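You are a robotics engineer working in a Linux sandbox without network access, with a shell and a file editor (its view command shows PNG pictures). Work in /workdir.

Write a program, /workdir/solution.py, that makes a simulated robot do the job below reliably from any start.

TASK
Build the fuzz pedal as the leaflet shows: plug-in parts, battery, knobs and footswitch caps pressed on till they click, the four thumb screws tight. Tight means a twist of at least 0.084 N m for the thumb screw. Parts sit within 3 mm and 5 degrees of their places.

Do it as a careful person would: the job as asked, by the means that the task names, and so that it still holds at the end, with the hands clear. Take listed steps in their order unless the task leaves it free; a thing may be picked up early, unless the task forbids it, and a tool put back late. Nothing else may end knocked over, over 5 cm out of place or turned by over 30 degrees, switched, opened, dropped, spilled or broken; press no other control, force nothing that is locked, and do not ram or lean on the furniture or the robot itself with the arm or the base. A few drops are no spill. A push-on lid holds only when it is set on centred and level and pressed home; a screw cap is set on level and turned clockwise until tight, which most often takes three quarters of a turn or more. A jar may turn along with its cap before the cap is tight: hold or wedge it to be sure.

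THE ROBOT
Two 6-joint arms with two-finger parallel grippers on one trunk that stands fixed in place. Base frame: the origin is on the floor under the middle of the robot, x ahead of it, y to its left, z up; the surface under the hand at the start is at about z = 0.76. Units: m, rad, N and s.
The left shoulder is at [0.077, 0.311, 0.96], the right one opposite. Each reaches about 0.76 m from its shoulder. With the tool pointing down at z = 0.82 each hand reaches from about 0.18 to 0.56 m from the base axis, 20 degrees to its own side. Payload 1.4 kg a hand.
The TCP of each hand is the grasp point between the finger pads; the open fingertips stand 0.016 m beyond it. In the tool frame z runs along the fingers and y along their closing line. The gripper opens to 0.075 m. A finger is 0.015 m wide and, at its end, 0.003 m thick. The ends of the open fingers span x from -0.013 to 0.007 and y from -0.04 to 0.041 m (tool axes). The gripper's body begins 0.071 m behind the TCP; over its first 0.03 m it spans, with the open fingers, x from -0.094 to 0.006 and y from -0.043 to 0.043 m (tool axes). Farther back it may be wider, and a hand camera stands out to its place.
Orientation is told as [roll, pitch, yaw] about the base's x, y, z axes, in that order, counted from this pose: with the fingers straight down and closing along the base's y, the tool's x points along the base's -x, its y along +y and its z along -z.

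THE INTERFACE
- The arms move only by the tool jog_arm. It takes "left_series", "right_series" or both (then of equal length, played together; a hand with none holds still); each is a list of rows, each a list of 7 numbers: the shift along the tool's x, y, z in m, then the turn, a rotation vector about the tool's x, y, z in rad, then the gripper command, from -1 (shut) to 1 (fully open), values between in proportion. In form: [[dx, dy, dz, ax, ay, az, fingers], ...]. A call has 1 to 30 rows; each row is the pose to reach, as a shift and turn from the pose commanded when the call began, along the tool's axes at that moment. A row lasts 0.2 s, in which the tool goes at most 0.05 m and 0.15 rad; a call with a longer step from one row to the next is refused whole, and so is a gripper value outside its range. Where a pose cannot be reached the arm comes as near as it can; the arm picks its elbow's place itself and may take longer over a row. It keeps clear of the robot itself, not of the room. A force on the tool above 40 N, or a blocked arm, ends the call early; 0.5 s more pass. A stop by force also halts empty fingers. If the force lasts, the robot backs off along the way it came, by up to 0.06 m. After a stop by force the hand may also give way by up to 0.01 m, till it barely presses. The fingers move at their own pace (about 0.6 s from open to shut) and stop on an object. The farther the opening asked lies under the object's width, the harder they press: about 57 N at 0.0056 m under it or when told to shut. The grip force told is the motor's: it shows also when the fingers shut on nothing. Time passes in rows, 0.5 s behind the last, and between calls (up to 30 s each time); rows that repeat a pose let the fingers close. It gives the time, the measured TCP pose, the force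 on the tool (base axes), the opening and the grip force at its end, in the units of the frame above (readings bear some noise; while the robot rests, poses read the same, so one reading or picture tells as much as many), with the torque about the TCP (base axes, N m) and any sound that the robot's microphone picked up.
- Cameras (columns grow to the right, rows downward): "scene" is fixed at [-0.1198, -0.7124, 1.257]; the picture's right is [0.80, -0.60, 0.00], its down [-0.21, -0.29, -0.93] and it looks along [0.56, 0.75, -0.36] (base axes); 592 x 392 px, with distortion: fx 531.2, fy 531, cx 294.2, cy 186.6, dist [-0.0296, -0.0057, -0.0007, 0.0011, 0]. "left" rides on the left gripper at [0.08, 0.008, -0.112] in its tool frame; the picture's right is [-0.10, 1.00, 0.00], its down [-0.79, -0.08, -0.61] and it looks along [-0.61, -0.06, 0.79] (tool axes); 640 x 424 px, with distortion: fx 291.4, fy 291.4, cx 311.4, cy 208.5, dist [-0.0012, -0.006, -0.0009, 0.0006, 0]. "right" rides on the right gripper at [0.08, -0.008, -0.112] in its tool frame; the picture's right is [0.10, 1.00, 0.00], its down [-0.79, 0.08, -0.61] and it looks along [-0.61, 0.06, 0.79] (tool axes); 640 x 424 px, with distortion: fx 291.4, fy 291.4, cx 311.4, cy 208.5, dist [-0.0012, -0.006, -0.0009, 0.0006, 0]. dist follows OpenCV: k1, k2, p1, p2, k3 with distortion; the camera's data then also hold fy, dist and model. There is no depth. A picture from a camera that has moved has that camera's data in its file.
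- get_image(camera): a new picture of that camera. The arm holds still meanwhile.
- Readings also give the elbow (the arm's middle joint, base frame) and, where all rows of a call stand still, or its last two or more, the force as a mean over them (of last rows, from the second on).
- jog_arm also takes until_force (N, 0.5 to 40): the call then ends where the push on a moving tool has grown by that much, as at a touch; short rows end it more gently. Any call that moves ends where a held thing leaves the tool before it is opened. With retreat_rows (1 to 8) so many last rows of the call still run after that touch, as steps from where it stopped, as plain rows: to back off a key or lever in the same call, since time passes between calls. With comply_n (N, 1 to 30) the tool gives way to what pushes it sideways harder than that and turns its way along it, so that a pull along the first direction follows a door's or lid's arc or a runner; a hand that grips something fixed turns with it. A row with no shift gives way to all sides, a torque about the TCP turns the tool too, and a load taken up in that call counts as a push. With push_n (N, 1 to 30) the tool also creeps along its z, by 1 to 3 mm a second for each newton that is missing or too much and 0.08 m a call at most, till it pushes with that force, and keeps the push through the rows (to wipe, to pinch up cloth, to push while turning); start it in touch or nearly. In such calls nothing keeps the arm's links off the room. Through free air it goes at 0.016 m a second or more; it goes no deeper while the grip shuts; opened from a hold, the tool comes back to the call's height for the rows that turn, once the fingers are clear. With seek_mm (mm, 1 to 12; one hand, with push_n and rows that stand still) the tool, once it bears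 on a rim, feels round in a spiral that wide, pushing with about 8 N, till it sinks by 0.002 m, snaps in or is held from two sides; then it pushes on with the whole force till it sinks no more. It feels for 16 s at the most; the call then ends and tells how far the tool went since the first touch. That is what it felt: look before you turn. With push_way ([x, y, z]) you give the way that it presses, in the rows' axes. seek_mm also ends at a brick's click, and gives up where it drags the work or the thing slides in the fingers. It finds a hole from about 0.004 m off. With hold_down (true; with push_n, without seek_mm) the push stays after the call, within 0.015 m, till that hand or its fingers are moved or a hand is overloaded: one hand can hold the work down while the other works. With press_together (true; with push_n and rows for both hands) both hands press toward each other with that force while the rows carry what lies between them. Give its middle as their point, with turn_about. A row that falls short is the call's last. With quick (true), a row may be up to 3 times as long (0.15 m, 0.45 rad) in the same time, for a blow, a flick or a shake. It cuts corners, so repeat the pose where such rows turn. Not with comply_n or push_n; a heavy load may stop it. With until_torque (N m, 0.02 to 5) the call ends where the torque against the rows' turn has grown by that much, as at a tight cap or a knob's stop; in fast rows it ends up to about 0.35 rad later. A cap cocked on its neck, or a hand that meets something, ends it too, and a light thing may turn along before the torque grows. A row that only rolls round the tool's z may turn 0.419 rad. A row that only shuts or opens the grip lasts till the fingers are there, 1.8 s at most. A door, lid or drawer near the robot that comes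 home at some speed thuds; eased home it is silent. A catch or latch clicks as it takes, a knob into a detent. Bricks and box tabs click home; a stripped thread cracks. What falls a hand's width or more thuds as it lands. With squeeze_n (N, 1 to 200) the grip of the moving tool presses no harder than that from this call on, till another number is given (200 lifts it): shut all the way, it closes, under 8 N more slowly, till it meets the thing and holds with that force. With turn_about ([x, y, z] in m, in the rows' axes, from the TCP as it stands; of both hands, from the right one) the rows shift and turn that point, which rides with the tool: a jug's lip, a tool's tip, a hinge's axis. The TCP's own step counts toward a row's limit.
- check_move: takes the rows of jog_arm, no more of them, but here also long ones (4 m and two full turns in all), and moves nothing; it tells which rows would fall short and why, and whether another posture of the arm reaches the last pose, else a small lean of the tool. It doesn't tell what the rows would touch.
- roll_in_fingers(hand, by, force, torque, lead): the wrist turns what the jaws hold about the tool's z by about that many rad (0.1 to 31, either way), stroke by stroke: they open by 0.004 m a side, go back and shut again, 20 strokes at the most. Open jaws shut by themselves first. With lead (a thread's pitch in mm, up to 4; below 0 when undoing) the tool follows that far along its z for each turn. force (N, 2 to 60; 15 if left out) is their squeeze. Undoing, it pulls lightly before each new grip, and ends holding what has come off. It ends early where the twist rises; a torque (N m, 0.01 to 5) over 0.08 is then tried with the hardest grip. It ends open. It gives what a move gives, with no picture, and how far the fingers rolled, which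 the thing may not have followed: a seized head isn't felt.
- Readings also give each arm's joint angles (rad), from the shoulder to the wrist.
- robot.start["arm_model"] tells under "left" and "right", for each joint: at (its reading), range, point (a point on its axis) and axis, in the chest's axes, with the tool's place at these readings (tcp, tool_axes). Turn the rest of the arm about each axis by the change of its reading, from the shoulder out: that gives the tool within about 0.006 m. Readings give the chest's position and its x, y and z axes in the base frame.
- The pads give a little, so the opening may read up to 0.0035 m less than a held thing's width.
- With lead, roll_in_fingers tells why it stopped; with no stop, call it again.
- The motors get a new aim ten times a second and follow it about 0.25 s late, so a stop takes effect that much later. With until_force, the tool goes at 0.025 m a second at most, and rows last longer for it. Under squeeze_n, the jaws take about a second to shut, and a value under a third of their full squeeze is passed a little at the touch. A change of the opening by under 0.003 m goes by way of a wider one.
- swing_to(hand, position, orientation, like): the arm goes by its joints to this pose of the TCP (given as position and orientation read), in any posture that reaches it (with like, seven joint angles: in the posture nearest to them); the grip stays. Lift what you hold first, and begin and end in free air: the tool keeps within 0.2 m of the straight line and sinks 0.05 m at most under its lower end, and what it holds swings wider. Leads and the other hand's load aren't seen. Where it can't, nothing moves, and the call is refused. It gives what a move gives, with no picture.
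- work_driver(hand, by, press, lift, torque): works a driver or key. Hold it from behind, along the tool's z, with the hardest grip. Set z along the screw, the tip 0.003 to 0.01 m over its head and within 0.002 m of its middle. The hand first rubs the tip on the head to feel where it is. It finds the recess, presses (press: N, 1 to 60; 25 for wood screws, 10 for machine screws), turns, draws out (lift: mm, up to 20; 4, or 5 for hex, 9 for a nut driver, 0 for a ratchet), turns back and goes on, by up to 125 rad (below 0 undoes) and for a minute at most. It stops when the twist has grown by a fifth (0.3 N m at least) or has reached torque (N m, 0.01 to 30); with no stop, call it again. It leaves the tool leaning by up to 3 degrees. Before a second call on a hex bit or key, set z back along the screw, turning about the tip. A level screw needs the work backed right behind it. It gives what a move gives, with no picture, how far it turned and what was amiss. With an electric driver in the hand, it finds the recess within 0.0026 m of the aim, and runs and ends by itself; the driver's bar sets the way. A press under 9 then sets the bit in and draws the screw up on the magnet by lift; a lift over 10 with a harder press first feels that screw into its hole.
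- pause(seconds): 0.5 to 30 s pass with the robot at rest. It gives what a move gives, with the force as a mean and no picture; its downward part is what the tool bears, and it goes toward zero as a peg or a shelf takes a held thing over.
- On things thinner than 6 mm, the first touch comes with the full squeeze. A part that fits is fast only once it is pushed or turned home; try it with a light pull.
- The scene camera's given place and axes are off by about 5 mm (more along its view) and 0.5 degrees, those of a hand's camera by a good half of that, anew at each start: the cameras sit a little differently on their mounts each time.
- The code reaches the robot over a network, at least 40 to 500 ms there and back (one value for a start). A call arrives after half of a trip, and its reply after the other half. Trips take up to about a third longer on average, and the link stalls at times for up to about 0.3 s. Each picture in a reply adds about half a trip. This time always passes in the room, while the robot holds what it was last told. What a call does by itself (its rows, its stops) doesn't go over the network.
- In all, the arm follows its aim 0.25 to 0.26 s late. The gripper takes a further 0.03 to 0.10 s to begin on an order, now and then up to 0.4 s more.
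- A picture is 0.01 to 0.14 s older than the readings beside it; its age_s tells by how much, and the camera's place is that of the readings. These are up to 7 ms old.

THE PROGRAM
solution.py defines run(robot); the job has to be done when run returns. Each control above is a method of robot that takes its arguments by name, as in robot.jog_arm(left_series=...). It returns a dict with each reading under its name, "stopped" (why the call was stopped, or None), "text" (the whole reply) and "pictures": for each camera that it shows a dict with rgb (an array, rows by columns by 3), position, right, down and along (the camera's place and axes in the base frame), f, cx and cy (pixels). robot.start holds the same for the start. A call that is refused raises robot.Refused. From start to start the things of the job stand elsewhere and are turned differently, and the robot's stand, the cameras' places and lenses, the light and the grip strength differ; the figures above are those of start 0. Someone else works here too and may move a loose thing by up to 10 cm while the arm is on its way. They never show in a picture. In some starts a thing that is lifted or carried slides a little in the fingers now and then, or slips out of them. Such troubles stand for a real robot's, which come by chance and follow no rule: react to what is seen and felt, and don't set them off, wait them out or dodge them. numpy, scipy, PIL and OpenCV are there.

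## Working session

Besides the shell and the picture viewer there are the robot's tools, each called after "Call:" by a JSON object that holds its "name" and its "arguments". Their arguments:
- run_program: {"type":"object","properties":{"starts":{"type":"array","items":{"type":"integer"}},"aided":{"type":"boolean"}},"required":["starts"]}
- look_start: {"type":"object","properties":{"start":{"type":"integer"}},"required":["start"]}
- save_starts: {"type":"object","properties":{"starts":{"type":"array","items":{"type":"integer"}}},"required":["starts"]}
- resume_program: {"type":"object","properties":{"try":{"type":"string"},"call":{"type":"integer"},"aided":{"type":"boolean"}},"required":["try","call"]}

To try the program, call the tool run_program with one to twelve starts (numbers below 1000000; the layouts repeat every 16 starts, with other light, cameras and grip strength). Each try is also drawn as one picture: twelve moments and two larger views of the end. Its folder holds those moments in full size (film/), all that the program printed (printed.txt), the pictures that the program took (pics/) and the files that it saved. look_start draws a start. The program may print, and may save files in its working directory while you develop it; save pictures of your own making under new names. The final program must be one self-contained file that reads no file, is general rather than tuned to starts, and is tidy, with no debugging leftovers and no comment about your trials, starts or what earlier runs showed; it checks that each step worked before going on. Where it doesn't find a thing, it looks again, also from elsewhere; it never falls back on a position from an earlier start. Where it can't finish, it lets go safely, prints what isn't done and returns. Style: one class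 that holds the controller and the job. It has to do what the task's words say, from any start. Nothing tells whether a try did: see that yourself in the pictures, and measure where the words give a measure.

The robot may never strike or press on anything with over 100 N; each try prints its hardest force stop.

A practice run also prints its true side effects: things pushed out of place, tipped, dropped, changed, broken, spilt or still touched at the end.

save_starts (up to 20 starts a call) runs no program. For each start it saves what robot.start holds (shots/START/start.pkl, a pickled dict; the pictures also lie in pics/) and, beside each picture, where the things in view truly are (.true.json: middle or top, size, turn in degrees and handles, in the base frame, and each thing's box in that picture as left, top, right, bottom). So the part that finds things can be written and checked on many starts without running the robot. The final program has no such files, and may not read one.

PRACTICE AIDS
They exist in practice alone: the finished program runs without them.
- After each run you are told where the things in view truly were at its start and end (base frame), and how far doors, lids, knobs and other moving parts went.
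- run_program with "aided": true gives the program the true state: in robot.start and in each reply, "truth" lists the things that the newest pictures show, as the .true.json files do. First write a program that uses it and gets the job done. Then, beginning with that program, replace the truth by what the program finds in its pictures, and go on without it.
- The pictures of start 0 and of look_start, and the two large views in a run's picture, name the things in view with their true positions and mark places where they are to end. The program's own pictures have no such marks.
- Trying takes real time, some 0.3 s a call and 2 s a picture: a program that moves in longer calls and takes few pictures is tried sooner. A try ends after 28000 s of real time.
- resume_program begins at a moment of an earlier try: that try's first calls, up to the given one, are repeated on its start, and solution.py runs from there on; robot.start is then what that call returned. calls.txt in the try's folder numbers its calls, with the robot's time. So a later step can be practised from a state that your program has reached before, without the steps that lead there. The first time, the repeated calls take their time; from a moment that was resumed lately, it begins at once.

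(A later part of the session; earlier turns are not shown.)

```bash
cd /workdir; cat src/c_const.py src/d_belief.py
```

```text
TABLE_HEIGHT = 0.76
WIDEST, FULL_SQUEEZE = 0.075, 200
HEADROOM = 0.097
SIGHT_LINE = np.array([-0.55, 0, 0.835])
JOINT_OFFSET = np.array([0.03, 0.02, 0.02, 0.045, 0.04, 0.045])
JOINT_SLACK = np.array([0.9, 0.8, 0.9, 1.0, 0.9, 0.6]) * 1e-3
JOINT_PLAY = np.array([2.85, 0.8, 0.6, 0.1, 0.6, 0.85]) * 1e-3
JOINT_SAG = np.array([0, 1.3, 2.7, 3.5, 3.5, 0]) * 1e-3
JOINT_SAG_DOUBT = np.array([0.01, 0.6, 1.8, 5, 4, 0.01]) * 1e-3
JOINT_FRICTION = np.array([3.8, 15, 9.5, 7, 5, 6.5]) * 1e-3
JOINT_STIFFNESS = np.array([80.0, 80, 80, 10, 10, 10])
LEAST_JOINT_STEP = np.array([1, 1.2, 2.5, 2.5, 1.5, 2]) * 1e-3
VIEWS_KEPT, ATTEMPTS = 8, 5
FINGER_END = 15.6
MAP_CORNER, MAP_SIZE = np.array([0.1, -0.55]), (700, 1100)
# The room that the gripper is given, sideways and below in mm: least at the fingertips, most at its body.
MARGINS = ((1, 0.4), (2.5, 1.8), (4.5, 4.5), (7, 8))
# The large things, each with its height over the table as the kit is laid out.
DECKS = {"board": 0.038, "panel": 0.0412, "enclosure": 0.002, "pedal": 0.039, "parts tray": 0.026, "panel tray": 0.026}
LANDMARKS = ("board", "panel", "enclosure", "pedal")

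# A colour as log(red / green) and log(blue / green), the least share of that, and its width.
HUES = {"green": (-1.05, -0.55, 0.5, 0.3), "purple": (0.8, 0.95, 0.5, 0.3), "blue": (-0.35, 0.6, 0.42, 0.25),
        "orange": (0.63, -0.95, 0.72, 0.16), "gold": (0.29, -0.9, 0.62, 0.13), "red": (1.45, -0.15, 0.55, 0.35)}
# For a colour that shadows or the mat may share: the sureness from which it counts, its cap and its weight.
COLOUR_WORTH = {"black": (0.25, 0.5, 1), "pins": (0.3, 0.9, 2), "silver": (0.1, 1, 0.4)}
BONUS = 3.0
LEAST_SUPPORT, LEAST_TINTED, LEAST_MERIT, SURE_MERIT = 0.37, 0.25, 10.0, 17.0
MOST_LEAN = 42 * DEG
PRESSES = (7, 10, 13, 16, 20, 24, 28)
# A screw takes about five turns to run down. The twist that is asked of it includes the wrist's own friction.
STROKE, FREE_STROKES, MOST_STROKES, SCREW_TWIST = 2.6, 12, 22, 0.15
# How well a thing's pose in the fingers is known, along the tool's axes: as they have shut on it, and if it may have slid.
PINCH_DOUBT = np.diag(np.square([0.5 * MM, 0.3 * MM, 0.5 * MM, DEG, 2.5 * DEG, DEG]))
SLIDE_DOUBT = np.diag(np.square([3 * MM, 0.4 * MM, 2.5 * MM, DEG, 5 * DEG, DEG]))
ON_END = np.array([[0.0, 0, -1], [-1, 0, 0], [0, 1, 0]])
FINGERTIPS = np.array([1, 0, FINGER_END]) * MM
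COLUMN = np.array([(0.095 * np.cos(angle), 0.095 * np.sin(angle), 0.1) for angle in np.arange(0, 360, 15) * DEG])
# The space beside a tray's outer edge, where other things stand.
NEIGHBOURS = np.array(list(itertools.product((-0.12, 0.15), (0.112, 0.25), (-0.026, 0.04))))
BENCHES = {"left": (0.36, 0.02), "right": (0.355, -0.085)}
# Where a part is set down between two grips: on the table, well out or close in, or on the near half of its tray.
RESTS = ((0.39, 0.2), (0.3, 0.27), (0.5, 0.2))
# Where, about the place that it aims at, a part is tried until it goes in.
PECKS = [(0, 0)] * 2 + [radius * MM * about_z(index * 2.4)[:2, 0] for index, radius in enumerate(np.linspace(0.7, 2.2, 10))]
# Looks at a tray: the point aimed at, from its middle, the bearing and the distance.
TRAY_VIEWS = ((-0.03, 0, 0, 0.22), (-0.05, 0.045, -30, 0.17), (0.04, 0.045, -25, 0.17), (0.05, 0, 0, 0.18),
              (0.04, -0.045, 35, 0.17), (-0.05, -0.045, 40, 0.17), (-0.06, 0, 0, 0.17))
# What lies on each hand's side: a plate on a tray, and the small parts.
KIT = {"left": ("board", "parts tray", "battery", "relay", "capacitor", "capacitor", "chip", "transistor", "transistor"),
       "right": ("panel", "panel tray", "cap", "cap", "knob", "knob", "knob", "screw", "screw", "screw", "screw")}


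class Setback(Exception):
    """A step did not work out."""


class PedalBuilder:
    """Keeps one estimate of the arms' errors and of every thing's pose, and does the job with it."""

    def __init__(self, robot):
        self.robot = robot
        self.shapes = make_shapes()
        self.estimate, self.covariance = np.zeros(0), np.zeros((0, 0))
        self.things, self.views, self.hands = [], [], []
        self.left, self.right = self.add_hand("left"), self.add_hand("right")
        self.table = self.add("table")
        self.put(self.table, None, frame((0.45, 0, TABLE_HEIGHT)), doubt(0.01, 3, 0.08, 0.01))
        self.clicked = False
        self.pedal = self.add("enclosure")
        for hand in self.hands:
            hand.plate, hand.tray, *hand.parts = [self.add(name) for name in KIT[hand.side]]
        self.note(robot.start)

    # ------------------------------------------------------------ the estimate
    # A thing's pose is kept relative to its parent: the table, another thing or a hand.

    def new_slot(self, size):
        self.estimate = np.r_[self.estimate, np.zeros(size)]
        self.covariance = np.pad(self.covariance, (0, size))
        return slice(len(self.estimate) - size, len(self.estimate))

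    def add(self, name):
        thing = Record(name=name, shape=self.shapes[name], slot=self.new_slot(6), parent=None, pose=None, tilt=0.0, fitted=False)
        self.things.append(thing)
        return thing

    def add_hand(self, side):
        """A hand's share of the estimate: its joints' offsets, their slack and their sag under load."""
        start = self.robot.start
        arm, tool = make_arm(start, side), self.read_pose(start, side)
        hand = Record(name="hand", side=side, arm=arm, slot=self.new_slot(18), parent=None, command=tool,
                      joints=joints_for(arm, tool), trail=joints_for(arm, tool), opening=WIDEST,
                      lead=np.outer([-1, 1], JOINT_FRICTION + JOINT_PLAY),
                      mount=inverse(tool) @ make_view(start["pictures"][side]).read, held=None, adrift=False)
        self.estimate[hand.slot][12:] = JOINT_SAG
        self.covariance[hand.slot, hand.slot] = np.diag(np.square([*JOINT_OFFSET, *JOINT_SLACK, *JOINT_SAG_DOUBT]))
        self.hands.append(hand)
        self.refresh()
        hand.camera = self.add("camera")
        self.put(hand.camera, hand, hand.pose @ hand.mount, doubt(3, 3, 0.22, 0.22))
        return hand

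    @staticmethod
    def read_pose(reply, side):
        return frame(reply[side + "_position"], Rotation.from_euler("xyz", reply[side + "_orientation"]).as_matrix() @ TOOL_DOWN)

    def note(self, reply):
        self.clicked |= "snap" in str(reply.get("heard"))
        for hand in self.hands:
            hand.width, hand.force = reply[hand.side + "_width"], np.array(reply[hand.side + "_ft_force"])
            hand.twist = reply[hand.side + "_ft_torque"][2]
            hand.motors = [float(angle) for angle in reply[hand.side + "_joint angles"]]
            hand.shape = gripper_shape(round(hand.width / MM * 5) / 5)
            self.note_pose(hand, self.read_pose(reply, hand.side))

    def note_pose(self, hand, read):
        """Takes a new reading of the tool; what was known of the slack fades as the joints move."""
        hand.read = read
        joints = np.clip(hand.trail, *joints_for(hand.arm, read) + np.outer([-1, 1], JOINT_PLAY))
        moved = np.abs(joints - hand.joints)
        kept = np.exp(-moved / 0.15)
        offsets, slack = hand.slot.start + np.arange(12).reshape(2, 6)
        self.estimate[slack] *= kept
        self.covariance[slack] *= kept[:, None]
        self.covariance[:, slack] *= kept
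        self.covariance[slack, slack] += (1 - kept ** 2) * JOINT_SLACK ** 2
        self.covariance[offsets, offsets] += moved * 0.0004 ** 2
        hand.joints = hand.trail = joints
        self.refresh()

    def joint_errors(self, hand, true):
        """How the hand's share of the estimate adds up to its joints' errors in this posture."""
        return np.hstack([np.eye(6), np.eye(6), np.diag(gravity_loads(hand.arm, true))])

    def refresh(self):
        for hand in self.hands:
            share = self.estimate[hand.slot]
            hand.errors = self.joint_errors(hand, hand.joints + share[:6])
            hand.true = hand.joints + hand.errors @ share
            hand.pose = tool_pose(hand.arm, hand.true)

        def refresh_children(parent):
            for thing in self.things + self.views:
                if thing.parent is parent and thing.pose is not None:
                    thing.local = nudged(frame(thing.pivot), self.estimate[thing.slot]) @ shifted(thing.anchor, -thing.pivot)
                    thing.pose = thing.local if parent is None else parent.pose @ thing.local
                    refresh_children(thing)

        for root in (None, *self.hands):
            refresh_children(root)

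    def dependence(self, thing, point):
        """How a frame that rides on the thing at this point depends on the estimate."""
        rows = np.zeros((6, len(self.estimate)))
        while thing is not None:
            if thing.name == "hand":
                rows[:, thing.slot] = arm_jacobian(thing.arm, thing.true, point) @ thing.errors
            else:
                base = np.eye(4) if thing.parent is None else thing.parent.pose
                rows[:, thing.slot] = carried(point - apply(base, thing.pivot), base[:3, :3])
            thing = thing.parent
        return rows

    def relation(self, thing, other):
        return self.dependence(thing, thing.pose[:3, 3]) - self.dependence(other, thing.pose[:3, 3])

    def put(self, thing, parent, pose, covariance, pivot=(0, 0, 0)):
        """Sets a thing's pose afresh, known that well about the pivot and along its parent's axes."""
        self.estimate[thing.slot] = self.covariance[thing.slot] = self.covariance[:, thing.slot] = 0
        self.covariance[thing.slot, thing.slot] = covariance
        thing.parent, thing.pose = parent, pose
        thing.anchor = pose if parent is None else inverse(parent.pose) @ pose
        thing.pivot = apply(thing.anchor, pivot)
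        self.refresh()

    def attach(self, thing, parent, like=None):
        """Lets a thing ride on a new parent from where it is, or from where `like` is."""
        like = like or thing
        rows = carried(axes=np.eye(3) if parent is None else parent.pose[:3, :3]).T @ self.relation(like, parent)
        cross = rows @ self.covariance
        own = cross @ rows.T
        self.put(thing, parent, like.pose, own)
        cross[:, thing.slot] = own
        self.covariance[thing.slot], self.covariance[:, thing.slot] = cross, cross.T

    def loosen(self, thing, covariance):
        lever = carried(thing.pivot - thing.local[:3, 3])
        self.covariance[thing.slot, thing.slot] += lever @ covariance @ lever.T

    def absorb(self, thing, other, relative, information, pull=np.zeros(6)):
        """Takes in that the thing has this pose relative to the other, known that well along the other's axes."""
        before = self.estimate.copy()
        for attempt in range(4):
            rows = carried(axes=other.pose[:3, :3]).T @ self.relation(thing, other)
            miss = step_between(inverse(other.pose) @ thing.pose, relative)
            cross = self.covariance @ rows.T
            gain = cross @ np.linalg.inv(np.eye(6) + information @ rows @ cross)
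            after = before + gain @ (information @ (miss + rows @ (self.estimate - before)) + pull)
            change, self.estimate = np.abs(after - self.estimate).max(), after
            self.refresh()
            if change < 0.01:
                break
        self.covariance -= gain @ information @ cross.T
        self.covariance = (self.covariance + self.covariance.T) / 2
        for hand in self.hands:
            offsets = hand.slot.start + np.arange(6)
            self.covariance[offsets, offsets] += np.square(0.05 * (self.estimate - before)[offsets]).sum()
        for each in self.things + self.views:
            if each.pose is not None:
                each.anchor, self.estimate[each.slot] = each.local, 0

    # ------------------------------------------------------------ seeing

    def known(self, *names):
        return [thing for thing in self.things if thing.pose is not None and thing.name in names]

    def others(self, *left_out):
        return [thing for thing in self.things if thing.pose is not None and thing.name not in ("table", "camera")
                and not any(thing is each for each in left_out)]

    def blockers(self, view, thing, point):
        """What may hide the thing, if it is near this point; the gripper stands as it did in the view."""
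        found = [] if thing.name == "hand" else [(view.gripper, view.pose @ view.tool, 0.7 * MM)]
        sight = view.pose[:3, 3] - point
        for other in self.others(thing):
            away = apply(other.pose, other.shape.middle) - point
            near = np.linalg.norm(away - sight * np.clip(away @ sight / (sight @ sight), 0, 1))
            if near < other.shape.reach + thing.shape.reach and (view is self.views[-1] or other.parent.name != "hand"):
                found.append((other.shape, other.pose, 0.0))
        return found

    def look(self, hand, *things):
        """Takes a picture and fits the fingers, the large things and the named ones to it."""
        view = make_view(self.robot.get_image(camera=hand.side)["pictures"][hand.side])
        view.slot = self.views.pop(0).slot if len(self.views) >= VIEWS_KEPT else self.new_slot(6)
        view.hand, view.gripper, view.tints, view.fits = hand, hand.shape, {}, {}
        self.attach(view, None, like=hand.camera)
        self.views.append(view)
        if hand.held is None and hand.width > 10 * MM:
            self.measure(view, hand)
        view.tool = inverse(view.pose) @ hand.pose
        for thing in self.known(*LANDMARKS):
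            if thing.parent.name != "hand" and not any(thing is each for each in things):
                if np.linalg.norm(thing.pose[:3, 3] - view.pose[:3, 3]) < 0.36 and self.spread(thing, view) < 8 * MM:
                    self.measure(view, thing)
        return all([self.measure(view, thing) for thing in things])

    def spread(self, thing, other):
        """How poorly the thing's place is known relative to the other."""
        rows = self.relation(thing, other)[:3]
        return np.sqrt(np.trace(rows @ self.covariance @ rows.T) / 2)

    def measure(self, view, thing):
        """Fits the thing to the view's edges and, if they bear it out, takes the result in."""
        rows = self.relation(thing, view)
        covariance = rows @ self.covariance @ rows.T + doubt(0.15, 0.15, 0.08, 0.08)
        sights = [(view, self.blockers(view, thing, thing.pose[:3, 3]))]
        fit = match(sights, thing.shape, thing.pose, 1.5 * covariance)
        if fit.count < (40 if thing.name in LANDMARKS else 14):
            return False
        if fit.support < LEAST_SUPPORT + 0.13:
            wider = match(sights, thing.shape, thing.pose, 4 * covariance + doubt(2, 1.5, 0.5, 1))
            fit = wider if wider.merit > fit.merit + 0.07 * fit.count else fit
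        step = step_between(thing.pose, fit.pose)
        fit.surprise = np.sqrt(step @ np.linalg.solve(covariance, step))
        view.fits[id(thing)] = fit
        fit.taken = fit.support >= LEAST_SUPPORT + 0.1 * (fit.surprise > 4.5)
        if not fit.taken:
            return False
        if fit.surprise > 4.5 and thing.name != "hand":
            step = carried(axes=thing.parent.pose[:3, :3]).T @ step
            self.loosen(thing, np.outer(step, step) / 8)
        self.take_in(view, thing, fit)
        return True

    def take_in(self, view, thing, fit):
        """Takes in a fit, but trusts it no further than edges can be placed in a picture."""
        sight = apply(fit.pose, thing.shape.middle) - view.pose[:3, 3]
        pixel = np.linalg.norm(sight) / view.focal[0]
        floor = np.diag(np.repeat([0.15 * pixel, 0.4 * pixel / thing.shape.reach], 3) ** 2)
        floor[:3, :3] += np.outer(sight, sight) * ((0.2 * pixel / thing.shape.reach) ** 2 + 0.005 ** 2)
        damping = np.linalg.inv(np.eye(6) + fit.information @ floor)
        axes = carried(axes=view.pose[:3, :3])
        self.absorb(thing, view, inverse(view.pose) @ fit.pose, axes.T @ damping @ fit.information @ axes,
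                    axes.T @ damping @ fit.pull)
```

```bash
cd /workdir; cat src/e_find.py src/f_move.py
```

```text
    # ------------------------------------------------------------ finding

    def ground(self, points, thing=None):
        """The height of the table, tray, floor or plate that lies under each point."""
        heights = np.full(len(points), self.table.pose[2, 3])
        for deck in self.known(*DECKS):
            if deck is not thing and deck.parent.name != "hand":
                top = deck.shape.corners[0].max(0)
                local = apply(inverse(deck.pose), np.c_[points[:, :2], heights * 0 + deck.pose[2, 3]])
                over = (np.abs(local[:, :2]) < top[:2] + MM).all(1)
                heights[over] = np.maximum(heights[over], deck.pose[2, 3] + top[2] - local[over, 2])
        return heights

    def free_tints(self, view, thing):
        """The thing's colours in the view, but for what the gripper and known things account for."""
        hidden = silhouette(view, view.gripper, view.pose @ view.tool, 4)
        tints, any_tint = {}, 0
        for colour in dict.fromkeys(filter(None, thing.shape.colours[:1 if thing.name in DECKS else None])):
            free = ~hidden
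            for other in self.others(thing):
                if colour == "silver" and "tray" not in other.name:
                    free &= ~silhouette(view, other.shape, other.pose, 3)
                elif colour in other.shape.colours:
                    free &= ~silhouette(view, other.shape, other.pose, 2, colour)
            tints[colour] = tint(view, colour) * free
            any_tint += tint(view, "sheen" if colour == "silver" else colour) * free * (colour != "pins")
        return Record(view=view, hidden=hidden, tints=tints, any_tint=any_tint)

    def spots(self, thing, pictures, middle, half, count):
        """The places in an area where the views agree most on the thing's colour."""
        xs, ys = (np.arange(-each, each, 2 * MM) + centre for centre, each in zip(middle, half))
        grid = np.stack(np.meshgrid(xs, ys, [0.0], indexing="ij"), -1)[:, :, 0]
        ground = self.ground(grid.reshape(-1, 3), thing).reshape(grid.shape[:2])
        size, votes = thing.shape.reach / (2 * MM), []
        for rise in (5 * MM, thing.shape.high[2] - 3 * MM):
            grid[..., 2] = ground + rise
            total, voters = np.zeros((2, *grid.shape[:2]), np.float32)
            for picture in pictures:
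                pixels = project(picture.view, grid)
                free = sample((~picture.hidden).astype(np.float32), pixels)
                total += free * np.log(sample(cv2.blur(picture.any_tint, (3, 3)), pixels) + 0.1)
                voters += free
            votes.append(cv2.GaussianBlur(np.exp((total - 0.7) / (voters + 0.3)), (0, 0), size / 3))
        grid[..., 2] = ground + 7 * MM
        votes = np.maximum(*votes)
        peaks = (votes == cv2.dilate(votes, np.ones((int(size) // 2 * 2 + 1,) * 2))) & (votes > 0.13)
        return grid[peaks][np.argsort(-votes[peaks])[:count]]

    def rough_poses(self, thing, pictures, sights, spot, slack):
        """The likeliest of the ways in which the thing may rest near the spot, upright and otherwise."""
        shape = thing.shape
        steps = np.array([(x, y, z, 0, 0, 0) for x, y in itertools.product(np.arange(-slack, slack + MM / 2, MM), repeat=2)
                          for z in (-0.7 * MM, 0.7 * MM, 4 * MM)])
        coloured = [(colour, corners * 0.7 + corners.mean(0) * 0.3)
                    for colour, corners in zip(shape.colours[:2], shape.corners) if colour]
        rated = []
        for rotation in resting_turns(thing.name):
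            pose = frame(spot - rotation @ np.vstack([corners for _, corners in coloured]).mean(0), rotation)
            pose[2, 3] += self.ground(spot[None], thing)[0] - apply(pose, shape.skin)[:, 2].min()
            scores = -np.abs(steps[:, 2]) / MM * 0.5
            for picture, (view, blockers) in zip(pictures, sights):
                marks = seen_marks(view, shape, pose, blockers)
                if len(marks.index) > 5:
                    scores = scores + (edge_agreement(marks, spot, steps, 1.5 * (thing.name == "battery")) - 0.15) @ lone_share(marks)
                    for colour, corners in coloured:
                        pixels = project(view, apply(pose, corners) + steps[:, None, :3])
                        scores = scores + (sample(picture.tints[colour], pixels).mean(1) - 0.3) * len(marks.index) / 5
            rated.append((-scores.max(), nudged(pose, steps[scores.argmax()])))
        poses = [pose for _, pose in sorted(rated, key=lambda pair: pair[0])]
        return [pose for pose in poses if pose[2, 2] > 0.99][:2] + [pose for pose in poses[:5] if pose[2, 2] < 0.99][:3]

    @staticmethod
    def colour_merit(thing, pose, pictures):
        """How well the pose covers the thing's colours and nothing else, and the share that has them."""
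        merit, area, tinted = 0.0, 1e-6, 0.0
        for picture in pictures:
            scale = picture.view.focal[0] / np.linalg.norm(pose[:3, 3] - picture.view.pose[:3, 3]) * thing.shape.reach
            labels = painted(picture.view, thing.shape, pose)
            ring = (cv2.dilate(labels, np.ones((13, 13))) > 0) & (cv2.dilate(labels, np.ones((3, 3))) == 0)
            for number, colour in enumerate(thing.shape.colours, 1):
                if colour is None or not ring.any():
                    continue
                covered = picture.tints[colour][(labels == number) & ~picture.hidden]
                least, most, weight = COLOUR_WORTH.get(colour, (0.3, 0.9, 1))
                least = max(least, tint(picture.view, colour)[ring].mean())
                worth = (np.minimum(covered, most) - least).sum() * weight
                merit += worth / scale ** 2 * len(thing.shape.points) / 4
                area, tinted = area + len(covered), tinted + covered.sum()
        return merit, tinted / area

    @staticmethod
    def backdrop(sights, spot):
        """The marks of known things about the spot, and how well they show there: nothing can stand before those."""
        steps = np.array([(x, y, 0, 0, 0, 0) for x, y in itertools.product(np.arange(-3, 4) * 0.5 * MM, repeat=2)])
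        found = []
        for view, blockers in sights:
            for shape, pose, _ in blockers[1:]:
                marks = seen_marks(view, shape, pose, blockers[:1])
                marks = seen_marks(view, shape, pose, [], index=marks.index[np.linalg.norm(marks.points - spot, axis=1) < 0.03])
                if len(marks.index):
                    merits = (edge_agreement(marks, spot, steps, 0) - 0.35) * lone_share(marks)
                    found.append((view.pose[:3, 3], marks.points, np.maximum(merits[merits.sum(1).argmax()], 0)))
        return found

    def candidates(self, thing, views, middle, half, guesses=()):
        """Poses in the area, or near the guesses, at which the views show the thing; the best come first."""
        pictures = [self.free_tints(view, thing) for view in views]
        spots = self.spots(thing, pictures, middle, half, 9 if thing.name in ("transistor", "chip") else 4)
        found = []
        for spot, guess in [(spot, None) for spot in spots] + [(apply(pose, thing.shape.middle), pose) for pose in guesses]:
            near = [picture for picture in pictures if inside(picture.view, project(picture.view, spot), 12)]
            near = sorted(near, key=lambda picture: np.linalg.norm(spot - picture.view.pose[:3, 3])
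                          + picture.hidden[tuple(project(picture.view, spot).astype(int)[::-1])])[:6]
            if not near:
                continue
            sights = [(picture.view, self.blockers(picture.view, thing, spot)) for picture in near]
            backdrop = self.backdrop(sights, spot)
            slack = (9 if thing.name in ("chip", "battery") else 6) * MM
            for pose in self.rough_poses(thing, near, sights, spot, slack) if guess is None else [guess]:
                resting = apply(pose, thing.shape.skin)[:, 2].min() < self.ground(spot[None], thing)[0] + MM
                for covariance in [doubt(0.8, 1.2, 7, 7)] + [doubt(0.6, 0.5, 0.7, 6)] * int(resting):
                    fit = match(sights, thing.shape, pose, covariance + doubt(1.5 * (guess is not None), 0, 0, 0))
                    merit, fit.tinted = self.colour_merit(thing, fit.pose, near)
                    back = inverse(fit.pose)
                    merit -= sum(merits @ hidden_by(thing.shape, apply(back, points), apply(back, eye), -MM)
                                 for eye, points, merits in backdrop)
                    fit.merit = (fit.merit + merit + self.likeliness(thing, fit.pose)) / np.sqrt(len(near))
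                    fit.doubt = covariance
                    if fit.count > 14:
                        found.append(fit)
        return sorted(found, key=lambda fit: -fit.merit)

    def likeliness(self, thing, pose):
        """A bonus for a pose at rest with the tilt that is expected, and a fine for one within other things."""
        points = apply(pose, thing.shape.skin)
        height = (points[:, 2] - self.ground(points, thing)).min()
        askew = min(np.linalg.norm(np.abs(pose[2, :3]) - np.abs(rotation[2])) for rotation in resting_turns(thing.name))
        gaps = [gap_between(other.shape, other.pose, thing.shape, pose, 2 * MM) for other in self.others(thing)
                if other.name not in DECKS]
        propped = min(gaps, default=1) < 2 * MM or any(
            clearance(tray.shape, apply(inverse(tray.pose), points[points[:, 2] > tray.pose[2, 3] + 3 * MM]), 2 * MM) < 2 * MM
            for tray in self.known("parts tray"))
        loose = max(ramp(abs(height), MM, 3 * MM), ramp(askew, 3 * DEG, 9 * DEG))
        return BONUS * ((abs(tilt_of(pose) - thing.tilt) < 25 * DEG) - loose * (1 if propped else 3)
                        - 20 * ramp(-min([height, *gaps]), 1.5 * MM, 3.5 * MM))

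    def find_outline(self, thing, views, middle, half, yaws):
        """Finds one of the large things, which all lie about level, by its outline."""
        level = frame((*middle, self.table.pose[2, 3] + DECKS[thing.name]))
        rows = self.dependence(views[-1], level[:3, 3]) - self.dependence(self.table, level[:3, 3])
        spreads = np.sqrt(np.diag(rows @ self.covariance @ rows.T))
        plate = thing.shape.colours[0] is not None
        askew = 0.05 if not plate else 0.2 if thing.pose is None else 4
        rough = len(views) == 1 and (plate or spreads[2] > 4 * MM)
        xs, ys = (np.arange(-each, each + MM, (5 if len(views) == 1 else 3) * MM) for each in half)
        zs = (-0.025, 0, 0.025) if rough else (0,) if len(views) == 1 else np.linspace(-2, 2, 7) * spreads[2]
        steps = np.array([(x, y, z, 0, 0, 0) for x in xs for y in ys for z in zs])
        picture = self.free_tints(views[-1], thing) if plate else None
        rated = []
        for yaw in yaws:
            pose, scores = level @ frame(rotation=about_z(yaw)), np.zeros(len(steps))
            for view in views:
                marks = seen_marks(view, thing.shape, pose, [], bold=True, margin=-200)
                if len(marks.index):
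                    scores += edge_agreement(marks, pose[:3, 3], steps, 6 if rough else 3).sum(1)
                    for share, worth in ((0.85, 1), (1.2, -1)) * plate:
                        pixels = project(view, apply(pose, thing.shape.points[marks.index[::3]] * share) + steps[:, None, :3])
                        scores += sample(picture.any_tint, pixels).sum(1) * worth * 2
            rated += [(scores[index], nudged(pose, steps[index])) for index in np.argsort(-scores)[:2]]
        covariance = doubt(4, spreads[2] / MM * 0.7 + 0.7 + 6 * plate, spreads[3:5].max() / DEG + 0.2 + askew + plate, 3.5)
        fits = [match([(view, self.blockers(view, thing, pose[:3, 3])) for view in views], thing.shape, pose, covariance)
                for _, pose in sorted(rated, key=lambda pair: -pair[0])[:10 if plate else 5]]
        fit = max(fits, key=lambda each: each.merit)
        if fit.count < 60 or fit.support < LEAST_SUPPORT + (-0.06 if plate else 0.03):
            return False
        self.put(thing, self.table, frame((*fit.pose[:2, 3], level[2, 3]), about_z(yaw_of(fit.pose))),
                 doubt(100, 15 if plate else 0.3, askew, 20))
        if thing.name not in LANDMARKS:
            fit.information, fit.pull = fit.information / 20, fit.pull / 20
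        self.take_in(views[-1], thing, fit)
        return True

    def read_pointer(self, knob, views):
        """Turns the knob's estimate till its x axis runs along the dark line on its top; tells whether that shows."""
        radii, asides = np.linspace(3.2, 7.8, 11) * MM, np.arange(-10, 11) * 0.2 * MM
        lines = np.array(list(itertools.product(radii, np.arange(-17, 18) * 0.2 * MM, knob.shape.high[2:])))

        def darkness(view, yaws):
            light = np.log(sample(view.rgb, project(view, apply(knob.pose, lines @ about_z(-yaws)))).mean(2) + 8)
            light = light.reshape(len(yaws), len(radii), -1)
            return np.minimum(light[..., :-14], light[..., 14:]) - light[..., 7:-7]

        yaws = np.arange(360) * DEG
        scores = sum((darkness(view, yaws).mean(1) * np.exp(-0.5 * np.square(asides / (1.5 * MM)))).max(1) for view in views)
        if scores.max() < 0.08 * len(views):
            return False
        yaw = yaws[[scores.argmax()]]
        for attempt in range(4):
            dark = np.maximum([darkness(view, yaw)[0] for view in views], 0)
            weights = np.square(dark) * (np.abs(asides - asides[dark.sum(1).argmax(1), None, None]) < 0.9 * MM) + 1e-9
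            shares = weights.sum(2)
            along = radii - (shares @ radii / shares.sum(1))[:, None]
            yaw = yaw + (weights @ asides * along).sum() / (shares * along ** 2).sum()
        knob.anchor = knob.anchor @ frame(rotation=about_z(yaw[0]))
        self.refresh()
        return True

    # ------------------------------------------------------------ moving
    # Goals are true poses of the tool. Each motor is sent past its goal by a lead, which its friction eats up.

    def reading_at(self, hand, pose):
        true = joints_for(hand.arm, pose)
        return true - self.joint_errors(hand, true) @ self.estimate[hand.slot]

    def jog(self, hand, commands, opening=None, **options):
        """Sends the motors through these poses, as they read them, and gives the last reply."""
        hand.opening = hand.opening if opening is None else opening
        grip = float(np.clip(2 * hand.opening / WIDEST - 1, -1, 1))
        poses = []
        for start, end in zip([hand.command, *commands], commands):
            step = step_between(start, end)
            count = int(max(np.linalg.norm(step[:3]) / 0.048, np.linalg.norm(step[3:]) / 0.145)) + 1
            poses += list(nudged(start, np.outer(np.arange(1, count + 1) / count, step)))
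        while poses:
            chunk, poses = poses[:30], poses[30:]
            rows = [[*step_between(np.eye(4), inverse(hand.command) @ pose).tolist(), grip] for pose in chunk]
            reply = self.robot.jog_arm(**{hand.side + "_series": rows}, **options)
            self.note(reply)
            hand.command = chunk[-1]
            if reply["stopped"] or "push_n" in options or "out of reach" in reply["text"]:
                hand.adrift = True
                break
        return reply

    def follow(self, hand, readings, opening=None, least=LEAST_JOINT_STEP, learning=0.3, **options):
        """Leads the joints through these readings; after a move in free air it learns the lead that they needed."""
        if hand.adrift:
            self.regain(hand)
        commands, here, ways, run = [], hand.joints, np.zeros(6, int), np.zeros(6)
        for reading in readings:
            step = np.where(np.abs(reading - here) > least, reading - here, 0)
            run = np.where(run * step < 0, 0, run) + step
            here, ways = here + step, np.sign(run).astype(int)
            lead = np.choose(ways + 1, [hand.lead[0], hand.lead.mean(0), hand.lead[1]])
            commands.append(tool_pose(hand.arm, here + lead))
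        hand.trail = np.where(ways, here - run, hand.joints)
        reply = self.jog(hand, commands + commands[-1:] * 2, opening, **options)
        if not hand.adrift:
            for joint in np.nonzero(np.abs(run) > LEAST_JOINT_STEP / 2)[0]:
                surplus = np.clip(hand.joints[joint] - here[joint], -JOINT_FRICTION[joint], JOINT_FRICTION[joint])
                hand.lead[(ways[joint] + 1) // 2, joint] -= learning * surplus
        return reply

    def glide(self, hand, goal, opening=None, pace=0.012, **options):
        """Takes the tool straight to the goal, by that much a row."""
        step = step_between(hand.pose, goal)
        count = int(max(np.linalg.norm(step[:3]) / pace, np.linalg.norm(step[3:]) / (5 * pace))) + 1
        poses = nudged(hand.pose, np.outer(np.arange(1, count + 1) / count, step))
        return self.follow(hand, [self.reading_at(hand, pose) for pose in poses], opening, **options)

    def settle(self, hand, goal, tolerance, point=None):
        """Brings a point that rides on the tool to where the goal has it, moving as few joints as will do."""
        choices = np.array(list(itertools.product((0.0, 1.0), repeat=6)))
        for attempt in range(7):
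            spot = apply(hand.pose, (0, 0, 0) if point is None else point)
            miss = carried(spot - hand.pose[:3, 3]) @ step_between(hand.pose, goal) / tolerance
            rates = arm_jacobian(hand.arm, hand.true, spot) / tolerance[:, None] * choices[:, None]
            steps = np.linalg.pinv(rates, 1e-3) @ miss
            costs = (np.square(miss - (rates @ steps[..., None])[..., 0]).sum(1)
                     + np.square(rates * LEAST_JOINT_STEP).sum(axis=(1, 2)))
            if np.abs(miss).max() < 1:
                return True
            step = steps[1:][costs[1:].argmin()]
            self.follow(hand, [hand.joints + step], least=1e-5, learning=0.7)
        return False

    def bodies(self, hand, pose):
        """The shapes that move with the hand, each with its pose when the tool has this one."""
        riders = [thing for thing in self.things if thing.pose is not None and thing.parent is hand]
        return [(hand.shape, pose)] + [(thing.shape, pose @ thing.local) for thing in riders]

    def lowest(self, hand, pose):
        return min(apply(place, np.vstack(shape.corners))[:, 2].min() for shape, place in self.bodies(hand, pose))

    def raised(self, hand, pose):
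        """The pose lifted over everything on the table, and drawn in as far as the arm's reach asks."""
        pose = shifted(pose, UP * max(self.table.pose[2, 3] + HEADROOM - self.lowest(hand, pose), 0))
        while joints_for(hand.arm, pose)[2] < 0.35:
            pose = shifted(pose, unit((hand.arm.base - pose[:3, 3]) * [1, 1, 0]) * 3 * MM)
        return pose

    def travel(self, hand, goal, opening=None):
        """Takes the tool to the goal by way of free air, once the other hand is out of the way."""
        other = self.right if hand is self.left else self.left
        self.park(other)
        self.fly(hand, goal, opening)

    def fly(self, hand, goal, opening=None):
        """Lifts the tool, sets the fingers up there, crosses over and comes down on the goal."""
        def rise(low, high, shares):
            step = step_between(low, high)
            return [nudged(low, step * share) for share in shares if step[2] > 4 * MM]

        start, end = (joints_for(hand.arm, self.raised(hand, pose)) for pose in (hand.pose, goal))
        span = np.linalg.norm(step_between(hand.pose, goal)[:3]) / 0.035
        shares = np.linspace(0, 1, int(max(span, np.abs(end - start).max() / 0.12)) + 2)
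        across = [self.raised(hand, tool_pose(hand.arm, start + (end - start) * share)) for share in shares]
        up = rise(hand.pose, across[0], (0.1, 0.3, 0.6, 0.9, 1))
        down = rise(goal, across[-1], (0.9, 0.6, 0.35, 0.15, 0.05)) + [goal]
        legs = [(up + across + down, None)] if opening in (None, hand.opening) else [(up, None), (across + down, opening)]
        for poses, width in legs:
            if poses and self.follow(hand, [self.reading_at(hand, pose) for pose in poses], width)["stopped"]:
                raise Setback(f"the {hand.side} arm was stopped on its way")

    def regain(self, hand):
        """After a call that moved the tool by itself: tells the motors afresh where it is to be."""
        read = hand.read
        angles = Rotation.from_matrix(read[:3, :3] @ TOOL_DOWN).as_euler("xyz")
        self.note(self.robot.swing_to(hand=hand.side, position=read[:3, 3].tolist(), orientation=angles.tolist(), like=hand.motors))
        hand.command, hand.adrift = read, False

    def relax(self, hand, opening=None):
        """Takes the load off the joints where they are."""
        return self.follow(hand, [hand.joints], opening)

    def push(self, hand, point, forces):
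        """Leans on the point, where the tool is in touch, with each of these forces in turn."""
        if hand.adrift:
            self.regain(hand)
        give = arm_jacobian(hand.arm, hand.true, point)[:3].T / JOINT_STIFFNESS[:, None]
        return self.jog(hand, [tool_pose(hand.arm, hand.joints + hand.lead.mean(0) + give @ force) for force in forces])

    def park(self, hand):
        rest = frame(hand.arm.base + (0.24, np.sign(hand.arm.base[1]) * 0.1, 0), TOOL_DOWN)
        if np.linalg.norm(rest[:3, 3] - hand.pose[:3, 3]) > 0.1:
            self.fly(hand, rest)

    def viewpoint(self, hand, point, bearing=0.0, distance=0.16, lean=0.0):
        """A pose in free air from which the camera sees the point between the fingers, turned by the bearing."""
        azimuth = np.arctan2(*(point - hand.arm.base)[1::-1])
        for lean in np.arange(lean, 46 * DEG, 2 * DEG):
            rotation = leaning(azimuth, lean) @ about_z(-bearing)
            sight = rotation @ SIGHT_LINE
            pose = frame(point - sight * distance - rotation @ hand.mount[:3, 3], rotation)
            pose = shifted(pose, sight * max(self.table.pose[2, 3] + HEADROOM - self.lowest(hand, pose), 0) / sight[2])
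            if joint_room(hand.arm, joints_for(hand.arm, pose)) > 0.06:
                return pose
        return self.raised(hand, pose)
```

```bash
cd /workdir; cat src/c_kit.py; cat dev/tr.py | head -150
```

```text
# ---------------------------------------------------------------- the kit and the gripper, in mm
# In a thing's own frame x points away from the builder and z up, as it stands in the finished pedal.

@functools.lru_cache(maxsize=64)
def gripper_shape(opening):
    parts = block(-42, 0, 52, opening / 2 + 32, -71, -57) + block(-44, 0, 52, 45, -125, -71)
    for side in (-1, 1):
        def at(x, out, z):
            return x, side * (opening / 2 + out), z

        levels = [[at(x, out, z) for x in (far, 7.1) for out in (0, thick)]
                  for far, thick, z in ((-5, 2.8, FINGER_END), (-25.5, 7.5, -12.6), (-60, 26, -57))]
        parts += solid(levels[0] + levels[1]) + solid(levels[1] + levels[2])
        parts += path(at(-26.6, 0, -14), at(-5, 0, 14.4), at(7.1, 0, 14.3), at(7.1, 2.73, 14.3),
                      at(7.1, 7.45, -12.55), at(7.1, 17.24, -36), spacing=2.0)
    return make_shape(parts)


def lattice(corners, spacing):
    """Points all over the faces of a solid with eight corners."""
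    corners = corners.reshape(2, 2, 2, 3)
    counts = [int(np.linalg.norm(np.diff(corners, axis=axis), axis=-1).max() / spacing) + 2 for axis in range(3)]
    shares = np.array(list(itertools.product(*(np.linspace(0, 1, count) for count in counts))))
    shares = shares[(shares % 1 == 0).any(1)]
    return np.einsum("ni,nj,nk,ijkl->nl", *(np.c_[1 - share, share] for share in shares.T), corners)


@functools.cache
def gripper_points(opening):
    return np.vstack([lattice(corners, spacing * MM) for corners, spacing in zip(gripper_shape(opening).corners, (12, 12, 4, 7, 4, 7))])


def camera_shape():
    return make_shape(block(0, 0, 24, 24, -27, 3))


def tray_parts():
    return block(0, 0, 105, 95.2, -26, 0) + rect(0, 0, 100.2, 90.3, 0) + rect(0, 0, 105, 95.2, -1.1)


def parts_tray_shape():
    parts = tray_parts() + box(-73.5, 0, 6.8, 11.5, 0, 5.4) + box(-24.5, -48, 6.8, 11.5, 0, 5.4)
    for side in (-1, 1):
        for y in (side * 34, side * 68):
            parts += cylinder(-73.5, y, 5.7, 0, 5.4) + circle(-73.5, y, 3.3, 5.4)
        parts += block(56, side * 30, 36, 4, 0, 10)
    return make_shape(parts)


def panel_tray_shape():
    return make_shape(tray_parts() + [part for y in (-72, -24, 24, 72) for part in cylinder(-86.3, y, 4.8, 0, 9.6)])


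def enclosure_shape():
    parts = block(0, 0, 59, 72.5, 0, 5) + rect(0, 0, 59, 72.5, 35) + rect(0, 0, 59, 72.5, 2)
    for a in (-1, 1):
        parts += block(a * 57.5, 0, 1.5, 72.5, 0, 35) + block(0, a * 71, 59, 1.5, 0, 35)
        parts += line((a * 56, -59.5, 35), (a * 56, 59.5, 35)) + line((-46, a * 69.5, 35), (46, a * 69.5, 35))
        for b in (-1, 1):
            parts += block(a * 52.5, b * 66, 6.5, 6.5, 0, 35) + circle(a * 51, b * 64.5, 2.2, 35)
            parts += path((a * 56, b * 59.5, 35), (a * 46, b * 59.5, 35), (a * 46, b * 69.5, 35))
            parts += line((a * 59, b * 72.5, 2), (a * 59, b * 72.5, 35), 5)
        parts += cylinder(-7.3, a * 46.3, 3.2, 5, 8.7, "gold") + cylinder(46.4, a * 46.3, 3.2, 5, 8.7, "gold")
        parts += cylinder(-7.3, a * 46.3, 1.6, 8.7, 18, foot=False)
        parts += block(-36.5 + a * 15.1, 0, 1.1, 28.1, 5, 10, "black") + block(-36.5, a * 27, 16.2, 1.1, 5, 10, "black")
    return make_shape(parts + rect(-36.5, 0, 16.2, 28.1, 10) + rect(-36.5, 0, 16.2, 28.1, 5))


def board_shape():
    parts = box(0, 0, 33, 52.2, -1.6, 0, "green", foot=False) + circle(-26.3, 46, 2.2, 0) + circle(-26.3, -46, 2.2, 0)
    for x in (0.7, -22.3):
        parts += box(x, 0, 5.9, 10.4, 0, 5.4, "black")
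        parts += cylinder(x, 31, 5.5, 0, 5.5, "black") + cylinder(x, -31, 5.5, 0, 5.5, "black")
    for y in (-36, 0, 36):
        parts += box(22.6, y, 5.7, 5.7, 0, 11, "silver") + cylinder(22.6, y, 2.9, 11, 39.7, "silver", foot=False)
    return make_shape(parts)


def panel_parts():
    parts = box(0, 0, 59.3, 72.7, -2, 0, "purple", foot=False) + box(0, 0, 2, 29.7, 0, 20)
    for side in (-1, 1):
        parts += circle(51, side * 64.5, 2.5, 0) + circle(-51, side * 64.5, 2.5, 0) + circle(41, side * 36, 4.4, 0)
        parts += cylinder(-29.8, side * 42.1, 4.6, 2.5, 16.4, foot=False) + peg(-29.8, side * 42.1, 7, 0, 2.5)
        parts += block(-29.8, side * 42.1, 6, 6, -13, -2)
    return parts + circle(41, 0, 4.4, 0)


def pedal_shape():
    shafts = [part for y in (-36, 0, 36) for part in cylinder(41.6, y, 2.9, 0, 14.9, foot=False)]
    return make_shape(panel_parts() + shafts + block(0, 0, 59, 72.5, -39, -2))


def make_shapes():
    def can(radius, height, colour):
        return make_shape(cylinder(0, 0, radius, 5.3, height, colour) + cylinder(0, 0, 2.4, 0, 5.3, "pins"))

    def brick(height, colour, pins=()):
        return make_shape(box(0, 0, 5.35, 9.85, 5.7, height, colour) + box(0, 0, 3.7, 8.2, 0, 5.7)
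                          + [part for x in pins for part in block(x, 0, 0.1, 6.9, 1, 5.3, "pins")])

    battery = (block(0, 7.45, 12.7, 16.85, 0, 17, "black") + block(0, -14.9, 12.7, 5.5, 0, 17, "gold")
               + box(0, 1.95, 12.7, 22.35, 0, 17)[1:] + block(0, -22.4, 10, 2.1, 5, 12)
               + path((12.7, -9.4, 0), (12.7, -9.4, 17), (-12.7, -9.4, 17), (-12.7, -9.4, 0), (12.7, -9.4, 0)))
    return {"table": make_shape(block(0, 0, 900, 900, -40, 0)), "camera": camera_shape(),
            "parts tray": parts_tray_shape(), "panel tray": panel_tray_shape(),
            "enclosure": enclosure_shape(), "board": board_shape(), "panel": make_shape(panel_parts()), "pedal": pedal_shape(),
            "capacitor": can(5.3, 18.1, "blue"), "transistor": can(4.85, 14.2, "silver"),
            "chip": brick(11.2, "black", (-3.7, 3.7)), "relay": brick(17.2, "orange"), "battery": make_shape(battery),
            "screw": make_shape(cylinder(0, 0, 6.3, 9.6, 18.1, "gold") + cylinder(0, 0, 2, 0, 9.6)),
            "knob": make_shape(cylinder(0, 0, 10.6, 0, 17.3, "cream", top_radius=9.0)),
            "cap": make_shape(cylinder(0, 0, 11.2, 0, 11, "red", top_radius=9.6))}


@functools.cache
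def resting_turns(name):
    """The ways in which a thing may stand or lie, the upright ones first."""
    def around(tilt, count, period=360):
        return [about_z(yaw) @ turn(np.array(tilt) * DEG) for yaw in np.arange(count) * period / count * DEG]

    if name == "battery":
        return around((0, 0, 0), 36)
    if name in ("chip", "relay"):
        return (around((0, 0, 0), 12, 180) + around((0, 70 if name == "chip" else 90, 0), 20)
                + around((90, 0, 0), 20) + around((180, 0, 0), 10, 180))
    return around((0, 0, 0), 1) + around((0, 90, 0), 20) + around((180, 0, 0), 1)


# Where a thing is pinched: the middle and half size of a box, and the axes along which the fingers may close on it.
# A round thing is pinched across from any side, or by its ends.
HANDLES = {
    "enclosure": [((-57.5, 0, 27), (1.5, 4, 8), "x"), ((-25, 71, 27), (4, 1.5, 8), "y"), ((-25, -71, 27), (4, 1.5, 8), "y")],
    "board": [((22.6, 0, 5.5), (5.7, 5.7, 5.5), "xy")], "battery": [((0, 0, 8.5), (12.7, 24.3, 8.5), "xy")],
    "panel": [((0, 0, 10), (2, 29.7, 10), "xy")], "pedal": [((0, 0, 10), (2, 29.7, 10), "xy")],
    "chip": [((0, 0, 8.45), (5.35, 9.85, 2.75), "xy")], "relay": [((0, 0, 11.45), (5.35, 9.85, 5.75), "xy")],
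    "capacitor": [((0, 0, 11.85), (0, 5.3, 6.25), "round"), ((0, 0, 9.05), (2, 9.05, 2), "ends")],
    "transistor": [((0, 0, 9.75), (0, 4.85, 4.2), "round"), ((0, 0, 7.1), (2, 7.1, 2), "ends")],
    "screw": [((0, 0, 13.85), (0, 6.3, 4.25), "round"), ((0, 0, 9.05), (1.6, 9.05, 1.6), "ends")],
    "knob": [((0, 0, 8.6), (0, 10.2, 8.6), "round"), ((0, 0, 8.65), (6, 8.65, 6), "ends")],
    "cap": [((0, 0, 5.5), (0, 10.8, 5.5), "round"), ((0, 0, 5.5), (6.5, 5.5, 6.5), "ends")]}
HANDLE_YAWS = {"x": (90, 270), "y": (0, 180), "xy": (0, 90, 180, 270), "round": (0,), "ends": (0, 180)}


@functools.cache
def grips_for(name):
    """The tool's poses in the thing's frame that pinch a handle, each with its width, firmness and middle of contact.

    They hold just as well after each of the spins about a round thing's axis.
    """
    poses, widths, firmness, contacts = [], [], [], []
    for middle, half, axes in HANDLES[name]:
        most = 60 if name in DECKS else 0 if axes == "ends" else 180
        for yaw in HANDLE_YAWS[axes]:
            across, width = half[1::-1] if yaw % 180 else half[:2]
            face = np.array(list(itertools.product(np.linspace(-across, across, 13 if across else 1), [0],
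                                                   np.linspace(-half[2], half[2], 25))))
            leans, us, zs = np.reshape(np.meshgrid(np.arange(-most, most + 1, 7.5 if across else 2.5), np.arange(-4, 5, 2 if across else 1),
                                                   np.arange(-half[2] - 3, half[2] + 4, max(half[2] / 4.5, 1))), (3, -1))
            rotations = leaning(0 * leans, leans * DEG)
            origins = np.c_[us, 0 * us, zs] - rotations @ (2, 0, FINGER_END - 4)
            x, _, z = np.moveaxis((face - origins[:, None]) @ rotations, -1, 0)
            touching = (z < FINGER_END - 0.8) & (z > -10) & (x < 6.4) & (x > np.maximum(-12, 0.7 * (z - FINGER_END) - 4.3))
            weights = touching / (touching.sum(1, keepdims=True) + 1e-9)
            centres = weights @ face
            spreads = np.sqrt((weights * np.square(face - centres[:, None]).sum(2)).sum(1))
            good = spreads > 1.0
            place = frame(np.array(middle) * MM, (ON_END if axes == "ends" else np.eye(3)) @ about_z(yaw * DEG))
            poses.append(place @ frame(origins[good] * MM, rotations[good]))
            widths.append(np.full(good.sum(), 2 * width * MM))
            askew = np.abs(centres[:, 0]) / 8 if across else np.square(((weights * x).sum(1) - 0.5) / 5)
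            firmness.append((np.minimum(spreads / 3, 1.2) - askew - (axes == "ends"))[good])
            contacts.append(apply(place, centres[good] * MM))
    return Record(poses=np.vstack(poses), widths=np.hstack(widths), firmness=np.hstack(firmness), contacts=np.vstack(contacts),
                  spins=frame(rotation=about_z(np.arange(0, 360, 15 if HANDLES[name][0][2] == "round" else 360) * DEG)))
"""tracing wrappers (dev only)"""
from runner import *
import re
P=PedalBuilder
def N(b): return getattr(b.robot,'n',0)
LOG=[None]
def say(b,*a):
    if LOG[0] is None: LOG[0]=open('log.txt','w') if isinstance(b.robot,Logged) else sys.stdout
    print(f'{N(b):4d}',*a,file=LOG[0],flush=True)
def checkpoint(b,label=''):
    if isinstance(b.robot,Logged): freeze(b,f'ck{b.robot.n}.pkl'); say(b,'CK',label)
prog.print=lambda *a: (print(*a,file=LOG[0] or sys.stdout,flush=True))
def v3(x): return '['+' '.join(f'{c:.1f}' for c in x)+']'
def mi(b,seat,t):
    if getattr(seat,'place',None) is None or t is None or t.pose is None: return ''
    e=b.miss(seat,t); return v3(e[:3]*1000)+v3(e[3:]/DEG)
def fs(v,t):
    f=v.fits.get(id(t)); return f'{t.name} s{f.support:.2f} n{f.count} u{getattr(f,"surprise",0):.1f}' if f else t.name+' unseen'
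def snap(b,tag,things,scale=2.5,pad=40):
    if isinstance(b.robot,Logged):
        try: cv2.imwrite(f'p{N(b):04d}{tag}.jpg',overlay(b,b.views[-1],things,scale=scale,box='auto',pad=pad))
        except Exception as e: print('snap',e)
def wrapm(name,after=None,before=None):
    f=getattr(P,name,None)
    if f is None: return
    def g(b,*a,**k):
        n=N(b)
        if before: before(b,*a,**k)
        r=f(b,*a,**k)
        if after: after(b,r,n,*a,**k)
        return r
    g.__name__=name; setattr(P,name,g)
S=Record(seat=None,detail=False,fits=None)
def a_cand(b,r,n,t,views,*a):
    if isinstance(b.robot,Logged) and (not r or r[0].merit<17): freeze(b,f'ca{N(b)}_{t.name}.pkl',(t,views,a))
    S.fits=r; say(b,'cand',t.name,' | '.join(f'{f.merit:.0f} s{f.support:.2f} c{f.tinted:.2f} {v3(f.pose[:3,3]*1000)} t{tilt_of(f.pose)/DEG:.0f}' for f in r[:1]),[round(f.merit) for f in r[1:4]])
wrapm('candidates',a_cand)
def a_plan(b,g,n,h,t,*a,**k):
    T=t.pose@g.tool; P2=g.place@g.tool; say(b,'plan',t.name,'direct' if g.direct else 'REST '+ps(g.place),'contact',v3(g.contact*1000),'w',round(g.width*1000,1),'lean',round(np.arccos(min(1,-T[2,2]))/DEG),round(np.arccos(min(1,-P2[2,2]))/DEG),'room',round(g.room*1000))
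wrapm('plan',a_plan,lambda b,h,t,*a:(setattr(b,'planned',(t,a)),freeze(b,f'pl{N(b)}.pkl')) if isinstance(b.robot,Logged) and tilt_of(t.pose)>0.2 else 0)
def a_grip(b,r,n,h,t,g): say(b,'gripped',round(h.width*1000,1),'pre:',fs(b.views[-1],t),'calls',N(b)-n)
wrapm('grip',a_grip)
def a_lift(b,r,n,h,*a): say(b,'lifted',round(h.width*1000,1),fs(b.views[-1],h.held),v3(h.held.local[:3,3]*1000)); snap(b,'lift',[h.held],3)
wrapm('lift',a_lift)
def a_aim(b,r,n,h): v=b.views[-1]; seat=S.seat; say(b,' aim',r,fs(v,seat.base),fs(v,h.held) if h.held.name in DECKS else '',mi(b,seat,h.held)); snap(b,'aim',[h.held,seat.base],2)
wrapm('aim',a_aim)
wrapm('line_up',lambda b,r,n,h,seat,rise,*a:say(b,' lined',N(b)-n,mi(b,seat,h.held)))
def b_enter(b,h,seat): S.seat=seat; S.detail=True
wrapm('enter',lambda b,r,n,h,seat:say(b,'ENTERED',seat.name),b_enter)
def sound(r): return ' '.join(l for l in r['text'].split('\n') if not re.match(r'(clock|(left|right)(_| joints)|chest|truth)',l))[:200]
def a_glide(b,r,n,h,*a,**k):
    if S.detail and h.held is not None and k.get('learning')==0 and a[0][2,3]<h.pose[2,3]+0.002: say(b,'  down',mi(b,S.seat,h.held),v3(h.force))
wrapm('glide',a_glide)
wrapm('push',lambda b,r,n,h,p,f:say(b,'  push',round(np.linalg.norm(f[-1])),mi(b,S.seat,h.held) if h.held else v3(h.pose[:3,3]*1000),v3(h.force)))
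def a_jog(b,r,n,h,*a,**k):
    if sound(r) or r['stopped']: say(b,'  !!',r['stopped'],sound(r))
wrapm('jog',a_jog)
def b_let(b,*a): S.detail=False
wrapm('let_go',None,b_let)
def a_tour(b,r,n,h,tools,*ts):
    for t in ts:
        if r: say(b,'tour',' ; '.join(fs(v,t) for v in r),mi(b,S.seat,t) if S.seat is not None and S.seat.thing is t else ps(t.pose)); snap(b,'tour',[t],3)
wrapm('tour',a_tour)
wrapm('sits',lambda b,r,n,h,seat,hh:(say(b,'sits',r,mi(b,seat,seat.thing),' ; '.join(fs(v,seat.thing) for v in b.views[-2:])),snap(b,'sits',[seat.thing],2)))
wrapm('read_pointer',lambda b,r,n,t,*a:say(b,'pointer',r,round(yaw_of(t.pose)/DEG,1)))
wrapm('find_outline',lambda b,r,n,t,*a:say(b,'outline',t.name,r,ps(t.pose) if r else ''))
wrapm('press_home',lambda b,r,n,*a:say(b,'PRESS_HOME',r))
wrapm('inspect',lambda b,r,n,h,t:snap(b,'insp',[t] if r else [],3) if r else say(b,'NOT THERE'))

def b_insist(b,step,h,*a):
    S.t0=N(b); S.detail=False; say(b,'=====',step.__name__,h.side,a[0].name if a else '',f'cpu {time.process_time():.0f}')
OUT=[]
def a_insist(b,r,n,step,h,*a):
    OUT.append(f"{a[0].name[:4] if a and step.__name__!='tighten' else step.__name__[:5]} {N(b)-n}{'' if r else ' FAILED'}")
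    if isinstance(b.robot,Logged): freeze(b,f'ck{b.robot.n}.pkl')
wrapm('insist',a_insist,b_insist)
wrapm('recover',None,lambda b,h:say(b,'RECOVER',h.held.name if h.held else None,round(h.width*1000,1)))
def truth(b,name,near):
    T=[t for t in (b.robot.truth or []) if name in t['name']] if isinstance(b.robot,Logged) else []
    T=sorted(T,key=lambda t:np.linalg.norm(np.array(t['centre'])-near))
    return f"{T[0]['centre']} yaw {T[0]['yaw']} tilt {T[0]['tilt']}" if T and np.linalg.norm(np.array(T[0]['centre'])-near)<0.04 else '-'
```

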